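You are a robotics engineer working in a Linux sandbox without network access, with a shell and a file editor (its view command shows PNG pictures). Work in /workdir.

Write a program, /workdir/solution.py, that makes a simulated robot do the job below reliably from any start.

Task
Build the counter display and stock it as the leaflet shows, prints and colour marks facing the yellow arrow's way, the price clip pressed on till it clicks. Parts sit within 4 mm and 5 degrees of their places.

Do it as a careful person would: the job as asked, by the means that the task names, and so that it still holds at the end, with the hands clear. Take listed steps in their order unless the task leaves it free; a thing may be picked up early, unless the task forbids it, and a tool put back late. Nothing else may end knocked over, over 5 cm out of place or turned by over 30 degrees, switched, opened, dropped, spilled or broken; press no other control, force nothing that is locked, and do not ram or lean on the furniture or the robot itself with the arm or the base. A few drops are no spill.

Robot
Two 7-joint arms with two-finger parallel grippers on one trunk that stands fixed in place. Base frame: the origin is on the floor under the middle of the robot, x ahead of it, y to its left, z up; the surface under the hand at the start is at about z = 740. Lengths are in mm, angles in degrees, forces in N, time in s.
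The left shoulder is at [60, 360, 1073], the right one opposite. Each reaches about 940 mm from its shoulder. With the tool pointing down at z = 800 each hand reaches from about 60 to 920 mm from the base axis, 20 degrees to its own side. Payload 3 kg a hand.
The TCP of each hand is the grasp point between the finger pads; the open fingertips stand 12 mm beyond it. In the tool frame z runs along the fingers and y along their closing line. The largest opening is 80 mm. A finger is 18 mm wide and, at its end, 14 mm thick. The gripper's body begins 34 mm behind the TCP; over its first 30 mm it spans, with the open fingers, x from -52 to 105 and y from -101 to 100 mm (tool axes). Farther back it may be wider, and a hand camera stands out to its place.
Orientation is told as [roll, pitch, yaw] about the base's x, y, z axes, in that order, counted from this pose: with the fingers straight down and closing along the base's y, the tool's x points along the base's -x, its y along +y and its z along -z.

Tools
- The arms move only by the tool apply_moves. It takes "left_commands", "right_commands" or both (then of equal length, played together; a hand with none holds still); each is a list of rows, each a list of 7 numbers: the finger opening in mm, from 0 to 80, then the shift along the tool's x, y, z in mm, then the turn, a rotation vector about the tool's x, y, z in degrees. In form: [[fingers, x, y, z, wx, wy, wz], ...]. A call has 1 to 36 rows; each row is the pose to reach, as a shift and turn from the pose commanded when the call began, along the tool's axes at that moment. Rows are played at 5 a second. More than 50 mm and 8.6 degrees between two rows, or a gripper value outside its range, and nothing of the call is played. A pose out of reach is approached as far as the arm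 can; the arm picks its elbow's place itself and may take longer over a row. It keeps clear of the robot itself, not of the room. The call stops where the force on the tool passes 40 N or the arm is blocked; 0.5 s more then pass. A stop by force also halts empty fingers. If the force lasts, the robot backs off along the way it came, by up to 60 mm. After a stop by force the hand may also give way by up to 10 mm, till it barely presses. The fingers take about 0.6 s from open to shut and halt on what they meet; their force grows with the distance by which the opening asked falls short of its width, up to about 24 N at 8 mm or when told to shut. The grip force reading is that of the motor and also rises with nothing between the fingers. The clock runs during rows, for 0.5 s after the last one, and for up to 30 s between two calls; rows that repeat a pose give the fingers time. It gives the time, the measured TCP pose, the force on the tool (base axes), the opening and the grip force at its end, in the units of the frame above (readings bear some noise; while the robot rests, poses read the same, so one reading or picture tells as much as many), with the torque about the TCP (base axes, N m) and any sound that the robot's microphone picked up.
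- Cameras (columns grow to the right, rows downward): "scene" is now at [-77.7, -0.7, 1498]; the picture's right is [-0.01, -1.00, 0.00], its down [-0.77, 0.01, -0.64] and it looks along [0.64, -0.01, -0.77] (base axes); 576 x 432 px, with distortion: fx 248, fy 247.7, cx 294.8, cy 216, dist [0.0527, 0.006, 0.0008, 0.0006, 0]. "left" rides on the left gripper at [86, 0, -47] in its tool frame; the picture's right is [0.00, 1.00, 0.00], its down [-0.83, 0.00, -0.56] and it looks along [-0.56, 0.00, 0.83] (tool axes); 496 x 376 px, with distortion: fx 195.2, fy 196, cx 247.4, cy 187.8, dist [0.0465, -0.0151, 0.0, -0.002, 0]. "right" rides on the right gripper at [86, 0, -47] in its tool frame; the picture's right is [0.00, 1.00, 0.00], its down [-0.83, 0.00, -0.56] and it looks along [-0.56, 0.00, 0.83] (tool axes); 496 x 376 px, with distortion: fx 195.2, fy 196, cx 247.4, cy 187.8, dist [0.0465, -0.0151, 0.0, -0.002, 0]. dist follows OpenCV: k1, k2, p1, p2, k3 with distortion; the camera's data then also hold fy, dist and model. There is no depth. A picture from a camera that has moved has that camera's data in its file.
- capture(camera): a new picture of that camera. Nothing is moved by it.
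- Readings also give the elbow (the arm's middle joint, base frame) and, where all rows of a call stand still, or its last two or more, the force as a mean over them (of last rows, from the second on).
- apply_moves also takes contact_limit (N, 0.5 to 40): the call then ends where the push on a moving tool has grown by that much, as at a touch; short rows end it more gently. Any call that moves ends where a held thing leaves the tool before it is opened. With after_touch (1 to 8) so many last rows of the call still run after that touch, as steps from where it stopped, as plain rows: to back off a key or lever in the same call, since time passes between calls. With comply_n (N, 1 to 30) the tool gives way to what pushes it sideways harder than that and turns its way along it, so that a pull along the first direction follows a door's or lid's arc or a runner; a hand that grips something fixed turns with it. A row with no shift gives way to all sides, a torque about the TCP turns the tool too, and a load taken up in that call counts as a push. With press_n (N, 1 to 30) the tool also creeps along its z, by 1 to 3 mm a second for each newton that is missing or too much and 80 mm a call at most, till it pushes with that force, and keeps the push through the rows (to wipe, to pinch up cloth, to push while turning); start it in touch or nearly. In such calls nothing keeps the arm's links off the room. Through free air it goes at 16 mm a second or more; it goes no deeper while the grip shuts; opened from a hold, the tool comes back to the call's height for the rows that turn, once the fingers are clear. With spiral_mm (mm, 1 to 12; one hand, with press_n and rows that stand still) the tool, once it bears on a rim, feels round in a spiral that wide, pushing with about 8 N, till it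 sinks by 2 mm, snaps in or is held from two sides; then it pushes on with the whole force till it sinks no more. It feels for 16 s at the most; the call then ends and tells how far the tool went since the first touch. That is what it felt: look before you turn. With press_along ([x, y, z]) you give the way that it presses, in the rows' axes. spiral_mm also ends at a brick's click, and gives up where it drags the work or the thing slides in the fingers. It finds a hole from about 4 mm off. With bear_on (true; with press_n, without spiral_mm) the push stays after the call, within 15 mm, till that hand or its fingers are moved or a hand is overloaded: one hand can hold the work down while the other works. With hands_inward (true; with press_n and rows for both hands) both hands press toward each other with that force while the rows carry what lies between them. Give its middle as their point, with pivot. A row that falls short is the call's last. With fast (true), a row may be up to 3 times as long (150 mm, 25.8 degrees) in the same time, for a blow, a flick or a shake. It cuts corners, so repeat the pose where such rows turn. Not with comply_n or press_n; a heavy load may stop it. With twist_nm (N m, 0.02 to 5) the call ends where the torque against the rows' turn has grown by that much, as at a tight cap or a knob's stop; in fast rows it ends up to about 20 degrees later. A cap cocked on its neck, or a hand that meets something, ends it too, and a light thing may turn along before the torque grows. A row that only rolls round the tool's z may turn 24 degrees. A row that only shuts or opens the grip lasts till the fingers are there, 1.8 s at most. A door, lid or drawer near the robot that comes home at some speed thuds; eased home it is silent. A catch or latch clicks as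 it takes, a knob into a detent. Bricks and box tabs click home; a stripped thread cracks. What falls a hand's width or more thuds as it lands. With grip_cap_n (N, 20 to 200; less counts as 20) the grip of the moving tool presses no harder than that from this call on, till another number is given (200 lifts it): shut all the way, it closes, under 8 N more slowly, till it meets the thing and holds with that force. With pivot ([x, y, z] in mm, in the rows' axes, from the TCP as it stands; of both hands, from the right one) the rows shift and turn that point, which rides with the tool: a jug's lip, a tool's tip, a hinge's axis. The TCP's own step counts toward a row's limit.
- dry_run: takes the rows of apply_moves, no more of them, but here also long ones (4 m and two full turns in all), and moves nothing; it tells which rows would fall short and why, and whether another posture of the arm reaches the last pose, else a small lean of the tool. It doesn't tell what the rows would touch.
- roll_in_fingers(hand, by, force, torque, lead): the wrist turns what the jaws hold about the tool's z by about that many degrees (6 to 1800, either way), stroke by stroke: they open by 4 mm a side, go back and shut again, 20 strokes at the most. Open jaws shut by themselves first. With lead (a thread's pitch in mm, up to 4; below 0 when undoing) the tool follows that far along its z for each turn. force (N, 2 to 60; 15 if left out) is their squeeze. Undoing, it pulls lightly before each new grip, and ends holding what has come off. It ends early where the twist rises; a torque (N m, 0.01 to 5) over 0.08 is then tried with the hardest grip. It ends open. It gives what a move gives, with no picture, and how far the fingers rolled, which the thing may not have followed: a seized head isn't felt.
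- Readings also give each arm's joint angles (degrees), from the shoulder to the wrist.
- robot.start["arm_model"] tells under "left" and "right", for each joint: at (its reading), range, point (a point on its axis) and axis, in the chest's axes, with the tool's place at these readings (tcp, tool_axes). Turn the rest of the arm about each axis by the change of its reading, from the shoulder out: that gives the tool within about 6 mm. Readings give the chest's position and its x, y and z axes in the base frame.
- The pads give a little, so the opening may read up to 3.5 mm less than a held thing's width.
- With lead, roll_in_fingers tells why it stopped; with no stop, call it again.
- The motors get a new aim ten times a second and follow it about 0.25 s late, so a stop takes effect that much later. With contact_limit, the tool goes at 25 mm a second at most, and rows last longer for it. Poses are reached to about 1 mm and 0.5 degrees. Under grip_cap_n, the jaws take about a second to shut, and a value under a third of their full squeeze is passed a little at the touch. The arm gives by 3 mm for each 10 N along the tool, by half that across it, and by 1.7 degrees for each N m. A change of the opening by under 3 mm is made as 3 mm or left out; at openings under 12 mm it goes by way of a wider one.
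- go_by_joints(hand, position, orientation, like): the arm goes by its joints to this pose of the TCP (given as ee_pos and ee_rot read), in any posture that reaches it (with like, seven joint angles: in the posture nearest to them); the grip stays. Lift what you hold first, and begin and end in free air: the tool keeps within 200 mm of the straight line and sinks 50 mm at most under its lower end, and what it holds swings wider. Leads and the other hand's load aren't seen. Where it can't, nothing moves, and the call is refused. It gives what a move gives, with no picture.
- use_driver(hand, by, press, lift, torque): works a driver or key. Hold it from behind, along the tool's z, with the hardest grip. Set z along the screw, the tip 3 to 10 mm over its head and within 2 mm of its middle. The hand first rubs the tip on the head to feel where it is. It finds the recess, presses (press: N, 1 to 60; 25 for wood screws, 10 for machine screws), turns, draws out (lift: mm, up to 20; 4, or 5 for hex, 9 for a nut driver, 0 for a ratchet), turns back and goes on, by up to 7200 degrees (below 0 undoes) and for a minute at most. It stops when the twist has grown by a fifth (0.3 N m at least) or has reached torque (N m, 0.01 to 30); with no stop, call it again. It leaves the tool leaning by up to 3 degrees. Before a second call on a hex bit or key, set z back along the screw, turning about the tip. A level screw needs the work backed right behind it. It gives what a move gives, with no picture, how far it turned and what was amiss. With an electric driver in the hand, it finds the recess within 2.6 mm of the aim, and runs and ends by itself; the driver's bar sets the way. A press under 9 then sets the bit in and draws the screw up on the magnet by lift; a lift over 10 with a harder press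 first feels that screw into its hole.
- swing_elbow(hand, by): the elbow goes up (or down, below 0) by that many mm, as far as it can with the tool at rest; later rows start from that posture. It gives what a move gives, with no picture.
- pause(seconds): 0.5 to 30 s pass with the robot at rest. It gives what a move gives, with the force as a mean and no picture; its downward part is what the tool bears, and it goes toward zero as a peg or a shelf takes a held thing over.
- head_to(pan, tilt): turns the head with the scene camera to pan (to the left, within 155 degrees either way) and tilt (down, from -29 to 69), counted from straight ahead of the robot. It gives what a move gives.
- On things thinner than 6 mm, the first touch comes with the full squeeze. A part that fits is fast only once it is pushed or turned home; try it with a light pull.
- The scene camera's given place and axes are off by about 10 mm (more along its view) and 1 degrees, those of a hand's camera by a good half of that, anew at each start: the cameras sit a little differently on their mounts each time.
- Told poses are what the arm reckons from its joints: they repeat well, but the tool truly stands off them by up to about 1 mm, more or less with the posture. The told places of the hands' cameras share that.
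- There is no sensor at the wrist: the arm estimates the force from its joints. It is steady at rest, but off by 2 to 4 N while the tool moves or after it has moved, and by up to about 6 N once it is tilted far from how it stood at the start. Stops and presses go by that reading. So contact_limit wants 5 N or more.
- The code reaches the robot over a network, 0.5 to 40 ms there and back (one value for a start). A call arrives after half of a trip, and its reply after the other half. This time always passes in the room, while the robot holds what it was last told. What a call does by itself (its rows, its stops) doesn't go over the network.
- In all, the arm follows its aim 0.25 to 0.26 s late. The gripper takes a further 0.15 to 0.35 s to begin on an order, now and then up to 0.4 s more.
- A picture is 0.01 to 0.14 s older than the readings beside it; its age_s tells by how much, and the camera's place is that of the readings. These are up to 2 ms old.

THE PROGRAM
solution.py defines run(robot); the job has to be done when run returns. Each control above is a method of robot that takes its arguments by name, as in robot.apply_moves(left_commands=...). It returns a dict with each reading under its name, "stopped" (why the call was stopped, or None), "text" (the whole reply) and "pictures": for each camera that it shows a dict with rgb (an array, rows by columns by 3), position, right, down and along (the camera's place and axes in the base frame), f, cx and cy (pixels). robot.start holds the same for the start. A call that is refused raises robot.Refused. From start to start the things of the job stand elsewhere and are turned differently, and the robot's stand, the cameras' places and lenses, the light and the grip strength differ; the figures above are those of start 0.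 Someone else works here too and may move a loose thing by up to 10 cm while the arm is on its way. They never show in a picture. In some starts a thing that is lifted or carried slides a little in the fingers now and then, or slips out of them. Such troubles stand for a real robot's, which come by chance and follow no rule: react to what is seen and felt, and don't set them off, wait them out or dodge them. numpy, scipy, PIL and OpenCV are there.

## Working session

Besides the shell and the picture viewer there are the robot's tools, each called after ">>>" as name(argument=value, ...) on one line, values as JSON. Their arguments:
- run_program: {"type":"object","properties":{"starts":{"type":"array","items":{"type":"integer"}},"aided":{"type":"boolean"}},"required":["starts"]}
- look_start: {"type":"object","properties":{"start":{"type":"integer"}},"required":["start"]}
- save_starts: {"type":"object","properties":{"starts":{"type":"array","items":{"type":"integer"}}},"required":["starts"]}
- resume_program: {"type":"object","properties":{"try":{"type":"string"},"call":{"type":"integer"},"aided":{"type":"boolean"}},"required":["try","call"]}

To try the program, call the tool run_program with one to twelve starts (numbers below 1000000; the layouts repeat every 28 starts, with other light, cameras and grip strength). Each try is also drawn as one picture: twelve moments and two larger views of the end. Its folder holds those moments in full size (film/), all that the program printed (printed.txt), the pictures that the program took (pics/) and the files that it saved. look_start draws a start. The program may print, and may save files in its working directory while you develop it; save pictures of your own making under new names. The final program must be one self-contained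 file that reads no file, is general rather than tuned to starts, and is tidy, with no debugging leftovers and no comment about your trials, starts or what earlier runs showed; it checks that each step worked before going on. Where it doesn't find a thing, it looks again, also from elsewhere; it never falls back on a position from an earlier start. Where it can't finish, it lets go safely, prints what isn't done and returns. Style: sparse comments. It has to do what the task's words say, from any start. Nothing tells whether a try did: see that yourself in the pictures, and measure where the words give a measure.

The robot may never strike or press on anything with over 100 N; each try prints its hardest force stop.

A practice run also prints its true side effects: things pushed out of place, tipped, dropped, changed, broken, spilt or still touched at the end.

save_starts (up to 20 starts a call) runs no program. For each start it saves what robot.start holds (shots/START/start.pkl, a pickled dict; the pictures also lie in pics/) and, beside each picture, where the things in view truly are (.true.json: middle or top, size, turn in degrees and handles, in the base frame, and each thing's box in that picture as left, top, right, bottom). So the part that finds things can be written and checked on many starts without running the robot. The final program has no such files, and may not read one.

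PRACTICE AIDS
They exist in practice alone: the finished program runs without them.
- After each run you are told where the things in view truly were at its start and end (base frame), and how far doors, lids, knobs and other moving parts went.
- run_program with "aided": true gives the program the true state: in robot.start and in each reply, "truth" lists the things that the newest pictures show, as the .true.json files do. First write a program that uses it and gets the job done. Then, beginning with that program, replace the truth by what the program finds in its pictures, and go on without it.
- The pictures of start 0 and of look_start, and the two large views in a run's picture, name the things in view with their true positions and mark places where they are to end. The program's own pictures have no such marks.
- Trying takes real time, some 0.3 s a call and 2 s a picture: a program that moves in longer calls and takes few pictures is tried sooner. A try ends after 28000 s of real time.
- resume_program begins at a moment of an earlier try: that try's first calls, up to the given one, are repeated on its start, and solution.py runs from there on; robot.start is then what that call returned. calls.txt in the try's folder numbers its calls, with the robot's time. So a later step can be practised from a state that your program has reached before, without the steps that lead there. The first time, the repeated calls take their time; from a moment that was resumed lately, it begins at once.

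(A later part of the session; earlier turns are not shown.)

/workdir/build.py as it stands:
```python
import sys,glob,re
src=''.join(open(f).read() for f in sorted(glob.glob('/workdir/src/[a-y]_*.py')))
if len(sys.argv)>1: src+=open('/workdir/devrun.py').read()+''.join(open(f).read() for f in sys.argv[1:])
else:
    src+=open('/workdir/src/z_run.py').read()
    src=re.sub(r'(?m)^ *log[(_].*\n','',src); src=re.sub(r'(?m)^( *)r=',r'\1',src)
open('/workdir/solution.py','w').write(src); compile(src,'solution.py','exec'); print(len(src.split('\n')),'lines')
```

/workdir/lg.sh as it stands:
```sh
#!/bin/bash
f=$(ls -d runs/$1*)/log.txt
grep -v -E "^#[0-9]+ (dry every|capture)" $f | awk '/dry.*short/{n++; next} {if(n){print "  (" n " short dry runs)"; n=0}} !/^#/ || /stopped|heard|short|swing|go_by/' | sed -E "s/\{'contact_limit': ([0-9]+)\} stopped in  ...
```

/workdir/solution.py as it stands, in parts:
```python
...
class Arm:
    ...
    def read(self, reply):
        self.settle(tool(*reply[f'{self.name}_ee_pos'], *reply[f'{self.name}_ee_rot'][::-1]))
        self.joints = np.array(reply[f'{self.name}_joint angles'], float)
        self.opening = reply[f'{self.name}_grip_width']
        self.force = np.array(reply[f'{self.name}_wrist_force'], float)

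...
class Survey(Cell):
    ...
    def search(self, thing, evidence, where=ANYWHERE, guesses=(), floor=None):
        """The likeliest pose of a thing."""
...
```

View /workdir/v/a.png

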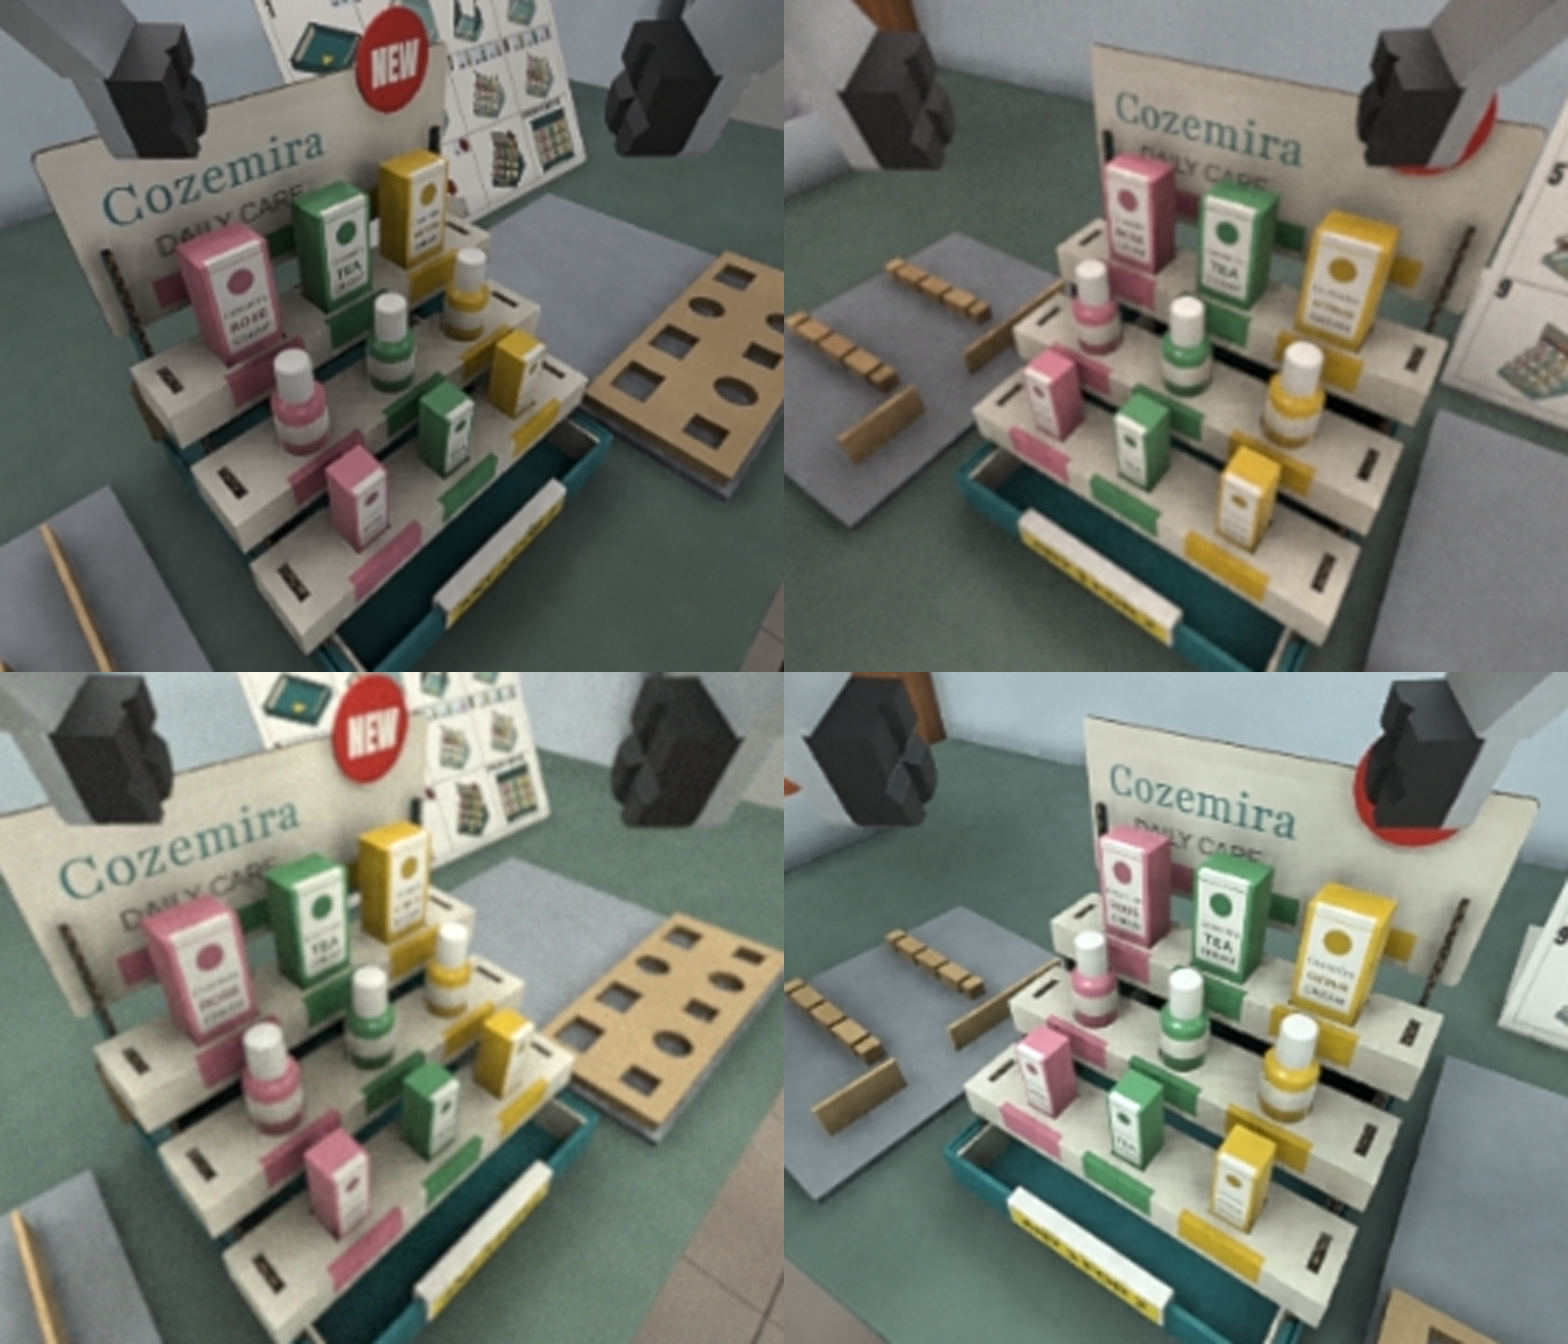

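```bash
cd /workdir && ls runs/040_start112 | grep -v "pkl$" ; ls runs/040_start112/pics | tail -4; head -c 600 runs/040_start112/printed.txt; ls *.py | tr '\n' ' '
```

```text
calls.txt
film
film.png
log.txt
pics
printed.txt
solution.py
702_left.json
702_left.png
707_right.json
707_right.png
an.py ba.py base0.py build.py cfg.py dev.py devrun.py devstate.py ed.py fallen.py final_try1.py kin.py last.py meas.py solution.py t1.py t10.py t11.py t12.py t13.py t14.py t15.py t16.py t17.py t18.py t19.py t2.py t20.py t21.py t22.py t23.py t24.py t25.py t26.py t27.py t28.py t29.py t3.py t30.py t31.py t32.py t33.py t34.py t35.py t36.py t37.py t38.py t39.py t4.py t40.py t41.py t42.py t43.py t44.py t45.py t46.py t47.py t5.py t6.py t7.py t8.py t9.py tools.py why.py x1.py x2.py x3.py x4.py x5.py xb.py xd.py xs.py 
```

```bash
cd /workdir && for f in runs/0[1-4]*/log.txt; do awk -v f=$f '/DROP/{d=1} /left the tool/{if(!d) print f, s; d=0} /^== step/{s=$3" "$4" "$5" "$6}' $f; done | sed 's#runs/##; s#/log.txt##; s/ call.*//' | tr '\n' ';'; echo; cat xd.py; ./lg.sh 040_start104 150 | sed -n '/== step 0/,/== step 1 /p' | head -30
```

```text
028_start23 5 serum tier;029_start15 9 yellow cream;030_start33 0 clip;033_start18 13 pink lip balm;033_start21 12 yellow serum;037_start66 10 pink serum;038_start84 14 green lip balm;038_start88 7 pink cream;039_start101 0 clip;039_start102 9 yellow cream;039_start66 0 clip;040_start104 15 yellow lip balm;

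_lift=Job.lift; _rng=np.random.default_rng(SEED); _dropped=set()
def _lift2(J,arm):
    _lift(J,arm); t=arm.held
    if t.name in _dropped or not any(t.name.endswith(d) for d in DROP): return
    _dropped.add(t.name); seat=dict(J.steps())[t]
    try: way=next(J.routes(arm,arm.aim,raised(seat.goal(),seat.depth+HOVER)@inv(arm.grip),J.around(arm),load=(t,arm.grip)))
    except StopIteration: way=[raised(arm.aim,100)]
    P=arm.steps([arm.aim,*way],15,8); k=min(len(P)-1,int(_rng.uniform(5,13))); J.move(arm,*P[:k+1],rest=0)
    log('  DROP',t.name,pstr(t.pose)); J.fingers(arm,min(80,arm.width+8)); J.fingers(arm,0); J.check_grip()
Job.lift=_lift2
def run(robot):
    J=Job(Spy(robot).fill() if RESUME else Spy(robot))
    if RESUME: load_state(J,'/workdir/runs/%s/state_%d.pkl'%RESUME); J.robot.n+=2
    else: J.survey()
    for i,(thing,seat) in enumerate(J.steps()):
        if RESUME and i<RESUME[1]: continue
        if i>STOP: break
        save_state(J,i); log('== step',i,thing.name,'call',J.robot.n)
        try: J.install(thing,seat)
        except Exception as e:
            log('FAIL',repr(e),' < '.join('%s:%d'%(f.name,f.lineno) for f in traceback.extract_tb(e.__traceback__)[::-1])); save_state(J,100+i)
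            if i in(1,2,4,5,6,16) or any(a.held for a in J.arms): break
== step 0 clip call 52
 plan clip right 5.7 (-46.0 10.8 -7.2 | 0.0 0.0 -90.0) of 11
 recheck clip 0.46 [ 1.7 0. -0.5 0. 0.8 0. ]
 search clip [(627, 0.46), (624, 0.46), (512, 0.41), (509, 0.41)]
 cross 0.27
#59 apply r t95 n15 [259.8, 185.9, 765.8] [86.7, 0.1, 0.1] w 22.3 F [-1.5, 0.9, -0.1] cl5 STOP row 6
 MOVED the clip could not be reached by the fingers
 search clip [(1430, 0.88), (1413, 0.88), (1142, 0.74), (1128, 0.74)]
 tumbled clip [(1573, 0.9), (1445, 0.79), (1366, 0.79), (1087, 0.85)]
 found clip 1430 0.61 0.88 (246.2 230.8 745.4 | -93.5 0.0 90.0) 
 turns clip [792, 774]
 search clip [(3555, 0.86), (3543, 0.86), (2791, 0.74), (2765, 0.74)]
 tumbled clip [(3767, 0.78), (3740, 0.79), (2523, 0.79), (1704, 0.55)]
 found clip 3556 0.66 0.86 (246.7 231.2 745.4 | -93.4 0.0 90.0) 
 turns clip [2241, 2231]
 search clip [(3045, 0.71), (3009, 0.71), (2937, 0.69), (2889, 0.69)]
 tumbled clip [(4530, 0.79), (4529, 0.79), (1943, 0.63), (1849, 0.6)]
 found clip 4530 0.60 0.79 (267.3 229.7 754.0 | 86.7 0.1 66.9) askew
 turns clip [2591, 2200]
 plan clip left 14.0 (-51.4 15.7 -7.2 | 28.1 0.0 -90.0) of 11
 recheck clip 0.74 [-0.6 0.3 -0.4 -0.1 -0.1 -0. ]
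 cross 0.24
 held still 1.14 0.40 0.75 slid 1.09 0.40 0.75 [-0.2 0.1 0.1 0.1 0.1 0.2]
 sight clip [-0.1 0. 0. 0.1 0.2 0.3] clip 0.75/135
 taker sees [ 0.3 0.1 0.4 0. -0. -0. ] (np.float64(0.7425958258022944), 84)
 held still 1.23 0.49 0.75 slid 1.19 0.49 0.75 [-0. 0.2 0.5 -0. -0.1 -0. ]
 sight clip [ 0. 0.2 0.4 -0. -0.1 -0. ] clip 0.74/150 base 0.56/1569
 cross 0.34
#111 apply r t201 n7 [316.7, 35.1, 779.0] [87.5, 0.1, 0.2] w 10.3 F [-0.1, 0.0, 1.6] cl8 STOP row 7
 lowered clip left 1.9
```

```bash
cd /workdir && python build.py && cat > lint.py <<'E'
import ast,re,collections
src=open('solution.py').read(); tree=ast.parse(src)
names=collections.Counter(re.findall(r'[A-Za-z_]\w*',src))
for n in ast.walk(tree):
    if isinstance(n,(ast.FunctionDef,ast.ClassDef)) and names[n.name]<2 and not n.name.startswith('__'): print('unused def',n.name)
    if isinstance(n,ast.FunctionDef):
        st=collections.Counter(); ld=set()
        for m in ast.walk(n):
            if isinstance(m,ast.Name): (st.update([m.id]) if isinstance(m.ctx,ast.Store) else ld.add(m.id))
        for a in list(st)+[a.arg for a in n.args.args]:
            if a not in ld and a not in('_','self'): print('unused local',n.name,a)
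    if isinstance(n,(ast.Import,ast.ImportFrom)):
        for a in n.names:
            if names[a.asname or a.name]<2: print('unused import',a.name)
for n in tree.body:
    if isinstance(n,ast.Assign):
        for m in ast.walk(n.targets[0]):
            if isinstance(m,ast.Name) and names[m.id]<2: print('unused global',m.id)
st=set(); ld=set()
for n in ast.walk(tree):
    if isinstance(n,ast.Attribute): (st if isinstance(n.ctx,ast.Store) else ld).add(n.attr)
print('attrs never read',st-ld)
for i,l in enumerate(src.split('\n'),1):
    if len(l)>125: print(i,len(l),l.strip()[:60])
print([l for l in src.split('\n') if re.search(r'\blog\b|pstr|open\(',l) and 'np.log' not in l])
E
python lint.py; cat src/a_geom.py | sed -n 1,130p
```

```text
2594 lines
attrs never read {'edge'}
557 126 total, count = (np.bincount(face[3:].ravel(), w.ravel(), fac
1162 130 trees = [[[end]] + [[end, up] for up in rises(end, need, end
1261 126 shown = (abs(local[:, 1:]) < local[:, :1] * [1.15, 0.87]).al
1483 140 (self.rack, Part('', stocked, ['red', 'plate', 'teal', 'wood
1530 129 return np.r_[(np.array(errors) * [1, 1, 1, 4, 4, 4]).ravel()
2024 130 pairs, takes = self.pairs(thing, pressing_grasps(thing)), se
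[]
"""Builds the counter display and stocks it as its leaflet shows.

Every part is found by fitting a model of it to the hand cameras' pictures. A part's frame has x to
the right as a customer sees it, y to the back and z up. Lengths are in mm, angles in degrees.
"""
import collections
import copy
import functools
import itertools

import cv2
import numpy as np
from scipy.cluster.vq import kmeans2
from scipy.optimize import least_squares
from scipy.spatial import ConvexHull
from scipy.spatial.transform import Rotation

TABLE = 740.0
PLATE = 9.0
UP = np.array([0.0, 0.0, 1.0])


# ---------------------------------------------------------------- poses

def frame(x=0.0, y=0.0, z=0.0, yaw=0.0, pitch=0.0, roll=0.0):
    cr, cp, cy = np.cos(np.radians([roll, pitch, yaw]))
    sr, sp, sy = np.sin(np.radians([roll, pitch, yaw]))
    return np.array([[cy * cp, cy * sp * sr - sy * cr, cy * sp * cr + sy * sr, x],
                     [sy * cp, sy * sp * sr + cy * cr, sy * sp * cr - cy * sr, y],
                     [-sp, cp * sr, cp * cr, z],
                     [0.0, 0.0, 0.0, 1.0]])


DOWN = np.diag([-1.0, 1.0, -1.0, 1.0])


def tool(x=0.0, y=0.0, z=0.0, yaw=0.0, pitch=0.0, roll=0.0):
    """A hand pose. Yaw is where its camera faces; with pitch the wrist leans that way."""
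    return frame(x, y, z, yaw, pitch, roll) @ DOWN


def inv(pose):
    out = np.eye(4)
    out[:3, :3] = pose[:3, :3].T
    out[:3, 3] = -pose[:3, :3].T @ pose[:3, 3]
    return out


def apply(pose, points):
    return np.asarray(points, float) @ pose[:3, :3].T + pose[:3, 3]


def twist(vector):
    out = np.eye(4)
    out[:3, :3] = cv2.Rodrigues(np.radians(np.asarray(vector[3:], float)))[0]
    out[:3, 3] = vector[:3]
    return out


def untwist(pose):
    return np.r_[pose[:3, 3], Rotation.from_matrix(pose[:3, :3]).as_rotvec(degrees=True)]


def shifted(pose, by):
    out = pose.copy()
    out[:3, 3] += by
    return out


def raised(pose, by):
    return shifted(pose, by * UP)


def at_height(pose, z):
    return raised(pose, z - pose[2, 3])


def heading(vector):
    return float(np.degrees(np.arctan2(vector[1], vector[0])))


def wrap(angle):
    return (angle + 180.0) % 360.0 - 180.0


def apart(a, b):
    """Distance and angle between two poses."""
    step = untwist(inv(a) @ b)
    return np.linalg.norm(step[:3]), np.linalg.norm(step[3:])


def between(a, b, share):
    return a @ twist(untwist(inv(a) @ b) * share)


# ---------------------------------------------------------------- shapes

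COLOURS = {
    'table': (85, 105, 98), 'teal': (44, 102, 104), 'white': (210, 220, 205), 'card': (190, 198, 182),
    'plate': (102, 110, 118), 'wood': (138, 122, 90), 'flute': (74, 66, 52), 'red': (145, 48, 42),
    'pink': (200, 140, 156), 'green': (94, 158, 110), 'yellow': (200, 183, 60), 'hollow': (92, 95, 84),
    'slot': (28, 36, 34), 'clip': (175, 185, 178), 'price': (195, 183, 75), 'paper': (215, 225, 213),
    'hand': (90, 100, 100), 'label': (220, 232, 218), 'letters': (200, 165, 158), 'ink': (62, 58, 24)}
MATERIAL = {name: i for i, name in enumerate(COLOURS)}
PALETTE = np.array(list(COLOURS.values()), np.float32)


class Prism:
    """A convex outline drawn out along one axis."""

    def __init__(self, outline, axis, low, high, material, rim=None):
        outline = np.array(outline, float)
        count = len(outline)
        across = [i for i in range(3) if i != axis]
        self.corners = np.zeros((2 * count, 3))
        self.corners[:, across] = np.tile(outline, (2, 1))
        self.corners[:, axis] = np.repeat([low, high], count)
        side = np.roll(outline, -1, 0) - outline
        out = side[:, ::-1] * [1, -1] / np.linalg.norm(side, axis=1)[:, None]
        out *= np.sign(((outline - outline.mean(0)) * out).sum(1))[:, None]
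        self.normals = np.zeros((count + 2, 3))
        self.normals[:count, across] = out
        self.normals[count:, axis] = -1, 1
        self.offsets = np.r_[(out * outline).sum(1), -low, high]
        self.materials = np.array([MATERIAL[rim or material]] * count + [MATERIAL[material]] * 2)
        self.middle = self.corners.mean(0)
        self.radius = np.linalg.norm(self.corners - self.middle, axis=1).max()
        ring = np.arange(count)
        ahead = np.roll(ring, -1)
        self.round = count > 8
```

```bash
cd /workdir && cat src/h_plan.py
```

```text
# ---------------------------------------------------------------- choosing how to hold things

Grasp = collections.namedtuple('Grasp', 'pose width opening cost touch', defaults=(False,))
Plan = collections.namedtuple('Plan', 'cost arm grasp pick place')
LEANS = (0, 15, -15, 30, -30, 45, -45)
PUSH_GAP = 7.0


def from_above(places, yaws, width, opening, leans=LEANS, cost=0.0):
    return [Grasp(tool(x, y, z, yaw, lean), width, opening, cost + extra + (lean / 32) ** 2)
            for x, y, z, extra in places for yaw in yaws for lean in leans]


@functools.cache
def grasps_of(name):
    """Ways to hold a part, in its own frame."""
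    if name.endswith('wing'):
        return from_above([(0, 63.5, 187, 0), (0, 63.5, 195, 1)], (90, -90), 4, 15)
    if name in ('header', 'brace'):
        top = 100 if name == 'header' else 56
        places = [(x, 0, top - z, (x / 50) ** 2 + 2 / z) for z in (8, 2)
                  for x in (0, -20, 20, -40, 40, -60, 55, *((-75, 75) if name == 'brace' else ()))]
        return from_above(places, (0, 180), 4, 22, cost=0.7) + from_above(places[:5], (0, 180), 4, 34)
    if name == 'topper':
        return from_above([(0, -3.9, 19, 0), (0, -3.9, 24, 2)], (0, 180), 3, 22)
    if name == 'rack':
        return from_above([(x, y, 15, 0) for x in (-50, 50) for y in (17.5, 52.5)], (90, -90), 16, 32, LEANS[:3])
    if name == 'clip':
        return from_above([(x, 0, -2, abs(x) / 6) for x in (0, -12, 12, -24, 24)], (0, 180), 10.6, 26)
    if name.endswith('tier'):
        across = from_above([(x, 0, 23.5, (x / 35) ** 2) for x in (0, -20, 20, -40, 40)], (0, 180), 46, 52, LEANS[:5])
        web = {'cream tier': 28.4, 'serum tier': 42.2, 'lip balm tier': 42.4}[name]
        return across + from_above([(x, 0, 24, 0) for x in (-33, 33)], (90, -90), web, web + 9, (0, 8, -8), 20)
    width, depth, height = SIZES[name.split(' ', 1)[1]]
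    sides = [(90, width), (-90, width), (0, depth), (180, depth)] if 'serum' not in name else [(0, 17.8)]
    most = 7.5 if 'serum' in name else 11
    ways = [(lean, deep, 0) for lean in (0, 9, -9, 18, -18, 30, -30) for deep in (most, 4.5)]
    ways += [(lean, most, back) for lean in (40, -40, 50, -50) for back in (0, 5, 9)]
    return [Grasp(tool(0, 0, height - deep, yaw, lean) @ frame(0, 0, -back), size, size + 14,
                  ((lean + 8) / 32) ** 2 + back / 6 + (most - deep) / 4) for yaw, size in sides for lean, deep, back in ways]


def lying_grasps(face_up):
    """Ways to hold the price clip by its width: by its whole face, or by the lip on its back."""
    side, width = (frame(0, 2.3, -11.5, roll=90), 23) if face_up else (frame(0, -1.2, -7.25, roll=-90), 14.5)
    return [Grasp(side @ tool(x, 0, tip_depth(lean), yaw, lean), width, width + 8, (lean / 25) ** 2 + (46 - abs(x)) / 15,
                  not face_up) for x in (-46, 46, -36, 36) for yaw in (0, 180) for lean in LEANS[:5]]


def pressing_grasps(thing):
    """Ways to set both fingertips on a lying thing, one behind the other along its length."""
    middle = apply(thing.pose, [0, 0, -7.25]) if thing.name == 'clip' else thing.middle
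    top = inv(thing.pose) @ frame(*middle[:2], thing.corners[:, 2].max(), thing.bearing)
    turns = range(-75, 91, 15) if thing.name == 'topper' else (0, 3, -3, 6, -6, 10, -10)
    xs = [x for x in (0, -15, 15, -30, 30) if abs(x) < thing.shape.radius - 26]
    return [Grasp(top @ tool(x, 0, 0, yaw + turn, lean) @ frame(9 * np.sign(lean), 0, -12), 24, 24,
                  (lean / 25) ** 2 + abs(x) / 30 + min(abs(turn), 10) / 20)
            for x, yaw, turn, lean in itertools.product(xs, (90, -90), turns, (0, 5, -5, 12, -12, 22, -22, 35, -35))]


def pushing_grasps(way):
    """Ways to set the shut fingers before one end of the header."""
    return from_above([(-way * (137 + PUSH_GAP), 0, 98, 4)], (90, -90), 0, 0)


def handles_of(name):
    """Blocks of a part that the fingers can span, each with the axis along which they close, some with a turn."""
    if name.endswith('wing'):
        return [((-2, 2, 54.1, 72.9, 140, 168), 1), ((-2, 2, -29.5, -9.5, 0, 98), 0), ((-2, 2, -93, 94, 0, 36), 0),
                ((-2, 2, -8, 4, 0, 72), 2), ((-2, 2, 19.5, 39.5, 110, 129), 1), ((-2, 2, -29.5, -9.5, 74, 93), 1),
                ((-2, 2, -58, -45, 0, 36), 2), ((-2, 2, 54.1, 72.9, 40, 200), 0)]
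    if name in ('header', 'brace'):
        edges = ((-95, 95, -2, 2, 0, 56), 2) if name == 'brace' else ((87, 123, -2, 2, 93, 105), 0)
        return [((-123, 123, -2, 2, 0, 100 if name == 'header' else 56), 1), edges]
    if name == 'topper':
        return [*(((-27.8, 27.8, -5.4, -2.4, -4, 4), 0, 0, pitch) for pitch in range(0, 180, 15)),
                ((-10, 10, 0, 5.5, -25, -2), 0), ((-22, 22, -5.4, -2.4, 2, 22), 1)]
    if name == 'clip':
        return [((-55, 55, -5.3, -2.2, -23, 0), 2), ((-55, 55, 2.2, 5.3, -14.5, 0), 2), ((-55, 55, -5.3, 5.3, -14.5, 0), 1)]
    if name.endswith('tier'):
        return [((-105, 105, -23, 23, 0, 26), axis) for axis in (1, 2)]
    width, depth, height = np.multiply(SIZES[name.split(' ', 1)[1]], [0.5, 0.5, 1])
    if name.endswith('serum'):
        return [((-4, 4, -13.8, 13.8, 0, 52), 1)]
    return [((-width, width, -depth, depth, 0, height), axis) for axis in range(2 + (height < 75))]


def way_up(pose):
    """The steepest way out of a grasp that keeps the fingers beside what they span."""
    way = UP - pose[2, 1] * pose[:3, 1]
    return way / np.linalg.norm(way)


def tip_depth(lean):
    return 12 * np.cos(np.radians(lean)) + 9 * abs(np.sin(np.radians(lean)))


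def spins_of(thing, pose):
    """The turns about its own axis that make no difference to a thing, as far as they keep its y level."""
    if not thing.round:
        return [frame()]
    return [frame(yaw=heading(pose[2, :2]) + yaw) for yaw in range(0, 360, 30 if abs(pose[2, 2]) > 0.99 else 180)]


class Planner(Survey):
    """Chooses hands and grasps that are free and in reach at both ends of a move."""

    def access(self, arm, pose, opening, obstacles):
        """The cost of coming down to a hand pose; infinite if that can't be done."""
        spare = np.hypot(*(apply(pose, [0, 0, -150]) - self.other(arm).shoulder)[:2]) - 205
        if pose[2, 2] > -0.55 or abs(pose[2, 1]) > 0.65 or spare < 1:
            return np.inf
        gap = self.clearance(arm, [pose], obstacles, opening)
        if gap < 1.2:
            return np.inf
        over = shifted(pose, 55 * way_up(pose))
        joints, strain = arm.posture(pose)
        strain = max(strain, arm.posture(over)[1])
        if strain > 4 or self.clearance(arm, [pose, over], obstacles, opening, enough=1.2) < 1.2:
            return np.inf
        room = gap_between(blocks_of([arm.forearm(joints)]), obstacles)
        if room < -3:
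            return np.inf
        crossing = max(0, -pose[1, 3] * arm.side - 50) / 150
        failed = sum(6 * (apart(pose, miss)[0] < 12 and apart(pose, miss)[1] < 20) for miss in arm.misses)
        return strain + 3 / gap + (40 / spare) ** 2 + max(0, 30 - room) / 10 + crossing + failed + 8 * abs(pose[2, 1])

    def options(self, thing, pose, pairs, without=()):
        """For each (arm, grasp) that can hold the thing in this pose: the cost, and the pose with its best spin."""
        obstacles = self.obstacles(thing, *without)
        out = {}
        for number, (arm, grasp) in pairs.items():
            cost, best = min(((self.access(arm, pose @ spin @ grasp.pose, grasp.opening, obstacles), pose @ spin)
                              for spin in spins_of(thing, pose)), key=lambda option: option[0])
            if cost < np.inf:
                out[number] = cost, best
        return out

    def pairs(self, thing, grasps=None):
        own = Thing('', thing.shape, frame())
        grasps = [g for g in (grasps_of(thing.name) if grasps is None else grasps)
                  if gap_between(blocks_of([Thing('', palm_shape(), g.pose)]), blocks_of([own])) > 2]
        return dict(enumerate(itertools.product(self.arms, grasps)))

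    def plans(self, thing, goal, grasps=None, start=None):
        """Ways to take a thing straight to a goal, the best first."""
        pairs = self.pairs(thing, grasps)
        picks = self.options(thing, thing.pose if start is None else start, pairs)
        places = self.options(thing, goal, {n: pairs[n] for n in picks})
        return sorted((Plan(picks[n][0] + places[n][0] + pairs[n][1].cost, *pairs[n], picks[n][1], places[n][1])
                       for n in places), key=lambda plan: plan.cost)

    def feasible(self, thing, plan, hover=30):
        """Whether there is a free way for the whole of a plan, and the arm can follow it. Without hover the thing slides."""
        arm, grasp = plan.arm, plan.grasp
        pick, place = plan.pick @ grasp.pose, plan.place @ grasp.pose
        there = next(self.routes(arm, arm.aim, shifted(pick, 50 * way_up(pick)), self.around(arm), grasp.opening), None)
        onward = self.routes(arm, raised(pick, 10), raised(place, hover), self.around(arm, thing), grasp.width,
                             (thing, inv(grasp.pose))) if hover else [[]]
        return there and any(self.in_reach(arm, [*there, pick, *way, place]) for way in itertools.islice(onward, 2))

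    def choose(self, thing, plans, hover=30):
        """The first plan that works out; a twisted arm is straightened for it."""
        first, second = ([plan for plan in plans if (plan.arm is plans[0].arm) == same] for same in (True, False))
        for plan in first[:4] + second[:4] + first[4:16:2] + second[4:16:2]:
            self.park(self.other(plan.arm))
            if self.twisted(plan.arm):
                self.park(plan.arm)
            if self.feasible(thing, plan, hover):
                log('  plan',thing.name,plan.arm.name,'%.1f'%plan.cost,pstr(plan.grasp.pose@DOWN),'of',len(plans))
                return plan
        return None

    def bare(self, place, radius=55):
        """Whether the first pictures showed nothing but table top around a place."""
        points = np.c_[np.vstack([circle(*place, radius, 12), circle(*place, radius / 2, 6)]), np.full(18, TABLE)]
        for view in self.overviews:
            pixels = view.project(points)
            fits = agreement(logarithm(view.sample(pixels[None])[0]), logarithm(PALETTE[MATERIAL['table']]))
            if view.inside(pixels).all() and np.percentile(fits, 15) > 0.45:
                return True
        return False

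    def free_spots(self, thing):
        """Places on the table with room for a hand around them, the nearest first."""
        obstacles = blocks_of([t for t in self.things if t is not thing])
        room = Shape([box(-1, 1, -1, 1, 0, 130, 'hand')])
        places = np.mgrid[330:900:40, -640:640:40].reshape(2, -1).T
        places = list(places[within(self.table, places, thing.shape.radius + 25)])
        places.sort(key=lambda p: np.linalg.norm(p - thing.middle[:2]) + 0.7 * np.linalg.norm(p - self.base.middle[:2]))
        need = max(thing.shape.radius + 25, 70)
        for place in places:
            if gap_between(blocks_of([Thing('', room, frame(*place, TABLE))]), obstacles, 200) > need and self.bare(place):
                yield frame(*place, TABLE)

    def by_way_of(self, thing, goal, stops):
        """Plans that set a thing down upright at one of the stops, from where another grasp can take it to its goal."""
        pairs = self.pairs(thing)
        picks, places = self.options(thing, thing.pose, pairs), self.options(thing, goal, pairs)
        plans = []
        for count, stop in enumerate(stops):
            if not picks or (len(plans) > 6 and count > 16) or count > 120:
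                break
            best = sorted(picks, key=lambda n: picks[n][0] + pairs[n][1].cost)[:10]
            firsts = self.options(thing, stop, {n: pairs[n] for n in best})
            best = sorted(places, key=lambda n: places[n][0] + pairs[n][1].cost)[:14]
            seconds = self.options(thing, stop, {n: pairs[n] for n in best}) if firsts else {}
            onward = min((seconds[n][0] + places[n][0] + pairs[n][1].cost for n in seconds), default=None)
            if seconds:
                plans += [Plan(picks[n][0] + firsts[n][0] + pairs[n][1].cost + onward, *pairs[n], picks[n][1], firsts[n][1])
                          for n in firsts]
        return sorted(plans, key=lambda plan: plan.cost)

    def lay_outs(self, thing):
        """Plans that lay a fallen thing flat in an open place, by whatever grasp there is room for."""
        start = thing.pose @ spins_of(thing, thing.pose)[0]
        pairs = self.pairs(thing, self.any_grasps(thing, start))
        picks = self.options(thing, start, pairs)
        pairs = {n: pairs[n] for n in sorted(picks, key=lambda n: picks[n][0] + pairs[n][1].cost)[:12]}
        rest = max(lying(thing.shape, (0, 0), (180, 0), *ON_SIDES), key=lambda rest: rest[2, :3] @ start[2, :3])
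        rest = shifted(rest, -apply(rest, thing.shape.middle) * [1, 1, 0])
        ahead = heading((start @ inv(rest))[:, 0])
        plans = []
        for spot, turn in itertools.product(itertools.islice(self.free_spots(thing), 12 * bool(pairs)), (0, 45, -45)):
            place = spot @ frame(yaw=ahead + turn) @ rest
            plans += [Plan(picks[n][0] + cost + pairs[n][1].cost + abs(turn) / 90, *pairs[n], picks[n][1], place)
                      for n, (cost, _) in self.options(thing, raised(place, 3), pairs).items()]
        return sorted(plans, key=lambda plan: plan.cost)

    def meeting(self, giver, first, taker, second):
        """The best pose in the air, with its cost, for two hands to hold a thing at once by these grasps."""
        way = [second.pose @ frame(0, 0, -back) for back in (0, 20, 40)]
        givers = blocks_of([giver.hand(first.pose, first.opening), giver.hand(first.pose @ frame(0, 0, -25), first.opening)])
        gap = gap_between(givers, blocks_of([taker.hand(pose, second.opening) for pose in way]))
        if gap < 5:
            return np.inf, None
        down, across = first.pose[:3, 2] + second.pose[:3, 2], (second.pose[:3, 2] - first.pose[:3, 2]) * giver.side
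        level = np.eye(4)
        level[:3, :3] = Rotation.align_vectors([-UP, [0, 1, 0]], [down, across])[0].as_matrix()
        options = [(np.inf, None)]
        for x, yaw, pitch in itertools.product((480, 580), (0, 20, -20), (0, -20)):
            pose = frame(x, 0, 1010, yaw, pitch) @ level
            strain = giver.posture(pose @ first.pose)[1] + taker.posture(pose @ second.pose)[1]
            options.append((strain + 15 / gap + abs(yaw) / 100, pose))
        return min(options, key=lambda option: option[0])

    def any_grasps(self, thing, lie, around=None):
        """Ways to hold a thing from above however it lies, each as deep as there is room for the fingers."""
        around = around or [self.bench, *(t for t in self.things if t is not thing)]
        obstacles, grasps = blocks_of([*around, thing.at(lie)]), []
        for block, axis, *turned in handles_of(thing.name):
            pose = lie @ frame(0, 0, 0, *turned)
            low, high = np.reshape(block, (3, 2)).T
            size, closing = high - low, pose[:3, axis]
            if abs(closing[2]) > 0.6:
                continue
            spots = [[(a + b) / 2] if i == axis or b - a < 30 else np.linspace(a + 10, b - 10, int(b - a) // 32 + 2)
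                     for i, (a, b) in enumerate(zip(low, high))]
            opening = min(80, size[axis] + 11)
            for spot, side, lean in itertools.product(itertools.product(*spots), (1, -1), (0, 15, -15, 28, -28, 42, -42)):
                turn = tool(0, 0, 0, heading(side * closing) - 90, 0, np.degrees(np.arcsin(side * closing[2])))
                hand = shifted(turn @ frame(pitch=lean), apply(pose, spot))
                reach = 12 + abs(hand[:3, 2] @ pose[:3, :3]) @ np.minimum(size / 2, 10)
                for hold in np.arange(min(reach, 18), 2, -1.5):
                    backed = hand @ frame(0, 0, hold - reach)
                    if self.clearance(self.left, [backed], obstacles, opening) > 1.3:
                        off = np.hypot(*(apply(lie, thing.shape.middle) - hand[:3, 3])[:2])
                        cost = (lean / 32) ** 2 + 12 / hold + (off / 70) ** 2
                        grasps.append(Grasp(inv(lie) @ backed, size[axis], opening, cost, hold < 4.5))
                        break
        return grasps

    def first_grasps(self, thing, pose, around=None):
        if thing is self.clip and not thing.askew:
            return lying_grasps(pose[2, 1] < 0)
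        return self.any_grasps(thing, pose, around)

    def relays(self, thing, goal, start=None):
        """Pairs of plans that take a lying thing up with one hand and to its goal with the other."""
        start = thing.pose if start is None else start
        start = start @ spins_of(thing, start)[0]
        firsts, seconds = self.pairs(thing, self.first_grasps(thing, start)), self.pairs(thing)
        picks = self.options(thing, start, firsts)
        places = self.options(thing, goal, seconds) if picks else {}
        pairs = sorted((picks[m][0] + firsts[m][1].cost + places[n][0] + seconds[n][1].cost, m, n)
                       for m in picks for n in places if firsts[m][0] is not seconds[n][0])
        found = []
        for cost, m, n in pairs[:12000]:
            if len(found) > 7 and cost + 2 > found[4][0].cost:
                break
            extra, pose = self.meeting(*firsts[m], *seconds[n])
            if extra < 6:
                cost += extra
                found.append((Plan(cost, *firsts[m], picks[m][1], pose), Plan(cost, *seconds[n], pose, places[n][1])))
                found.sort(key=lambda relay: relay[0].cost)
        return found

    def drags(self, thing, goal):
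        """Plans that draw a lying thing over the top it lies on, to where it can be taken up."""
        obstacles = self.obstacles(thing)
        level = self.bench.at(at_height(self.bench.pose, self.floor(thing.middle[None, :2])[0]))
        pairs, takes = self.pairs(thing, pressing_grasps(thing)), self.pairs(thing, self.first_grasps(thing, thing.pose, [level]))
        starts = self.options(thing, thing.pose, pairs)
        starts = {n: starts[n][0] + pairs[n][1].cost for n in starts}
        pairs = {n: pairs[n] for n in sorted(starts, key=starts.get)[:16]}

        def gap(shift):
            return gap_between(blocks_of([thing.at(shifted(thing.pose, shift + 4 * UP))]), obstacles)

        plans = []
        for far, side, turn in itertools.product(range(30, 200, 10), (0, 180), (0, 6, -6, 14, -14, 30, -30, 60, -60, 90)):
            way = frame(yaw=thing.bearing + side + turn)
            end = shifted(thing.pose, far * way[:3, 0])
            under = thing.middle + apply(way, [(0, 0, 0), (far + 20, 0, 0), (far, 15, 0), (far, -15, 0)])
            if (len(plans) > 20 or np.ptp(self.floor(under[:, :2])) or not within(self.table, under).all()
                    or min(gap(d * way[:3, 0]) for d in range(far, 0, -8)) < min(2, gap(0) - 0.5)):
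                continue
            picks = self.options(thing, shifted(thing.pose, (0.9 * far - 5) * way[:3, 0]), takes)
            if not picks:
                continue
            cost = min(picks[n][0] + takes[n][1].cost for n in picks) + far / 100 + abs(turn) / 60
            found = [Plan(starts[n] + last + 2 * cost, *pairs[n], thing.pose, end)
                     for n, (last, _) in self.options(thing, end, pairs).items() if self.clearance(
                         pairs[n][0], [pose @ pairs[n][1].pose for pose in (thing.pose, end)], obstacles, 24) > 2]
            if found and self.relays(thing, goal, end):
                plans += sorted(found, key=lambda plan: plan.cost)[:3]
        return sorted(plans, key=lambda plan: plan.cost)
```

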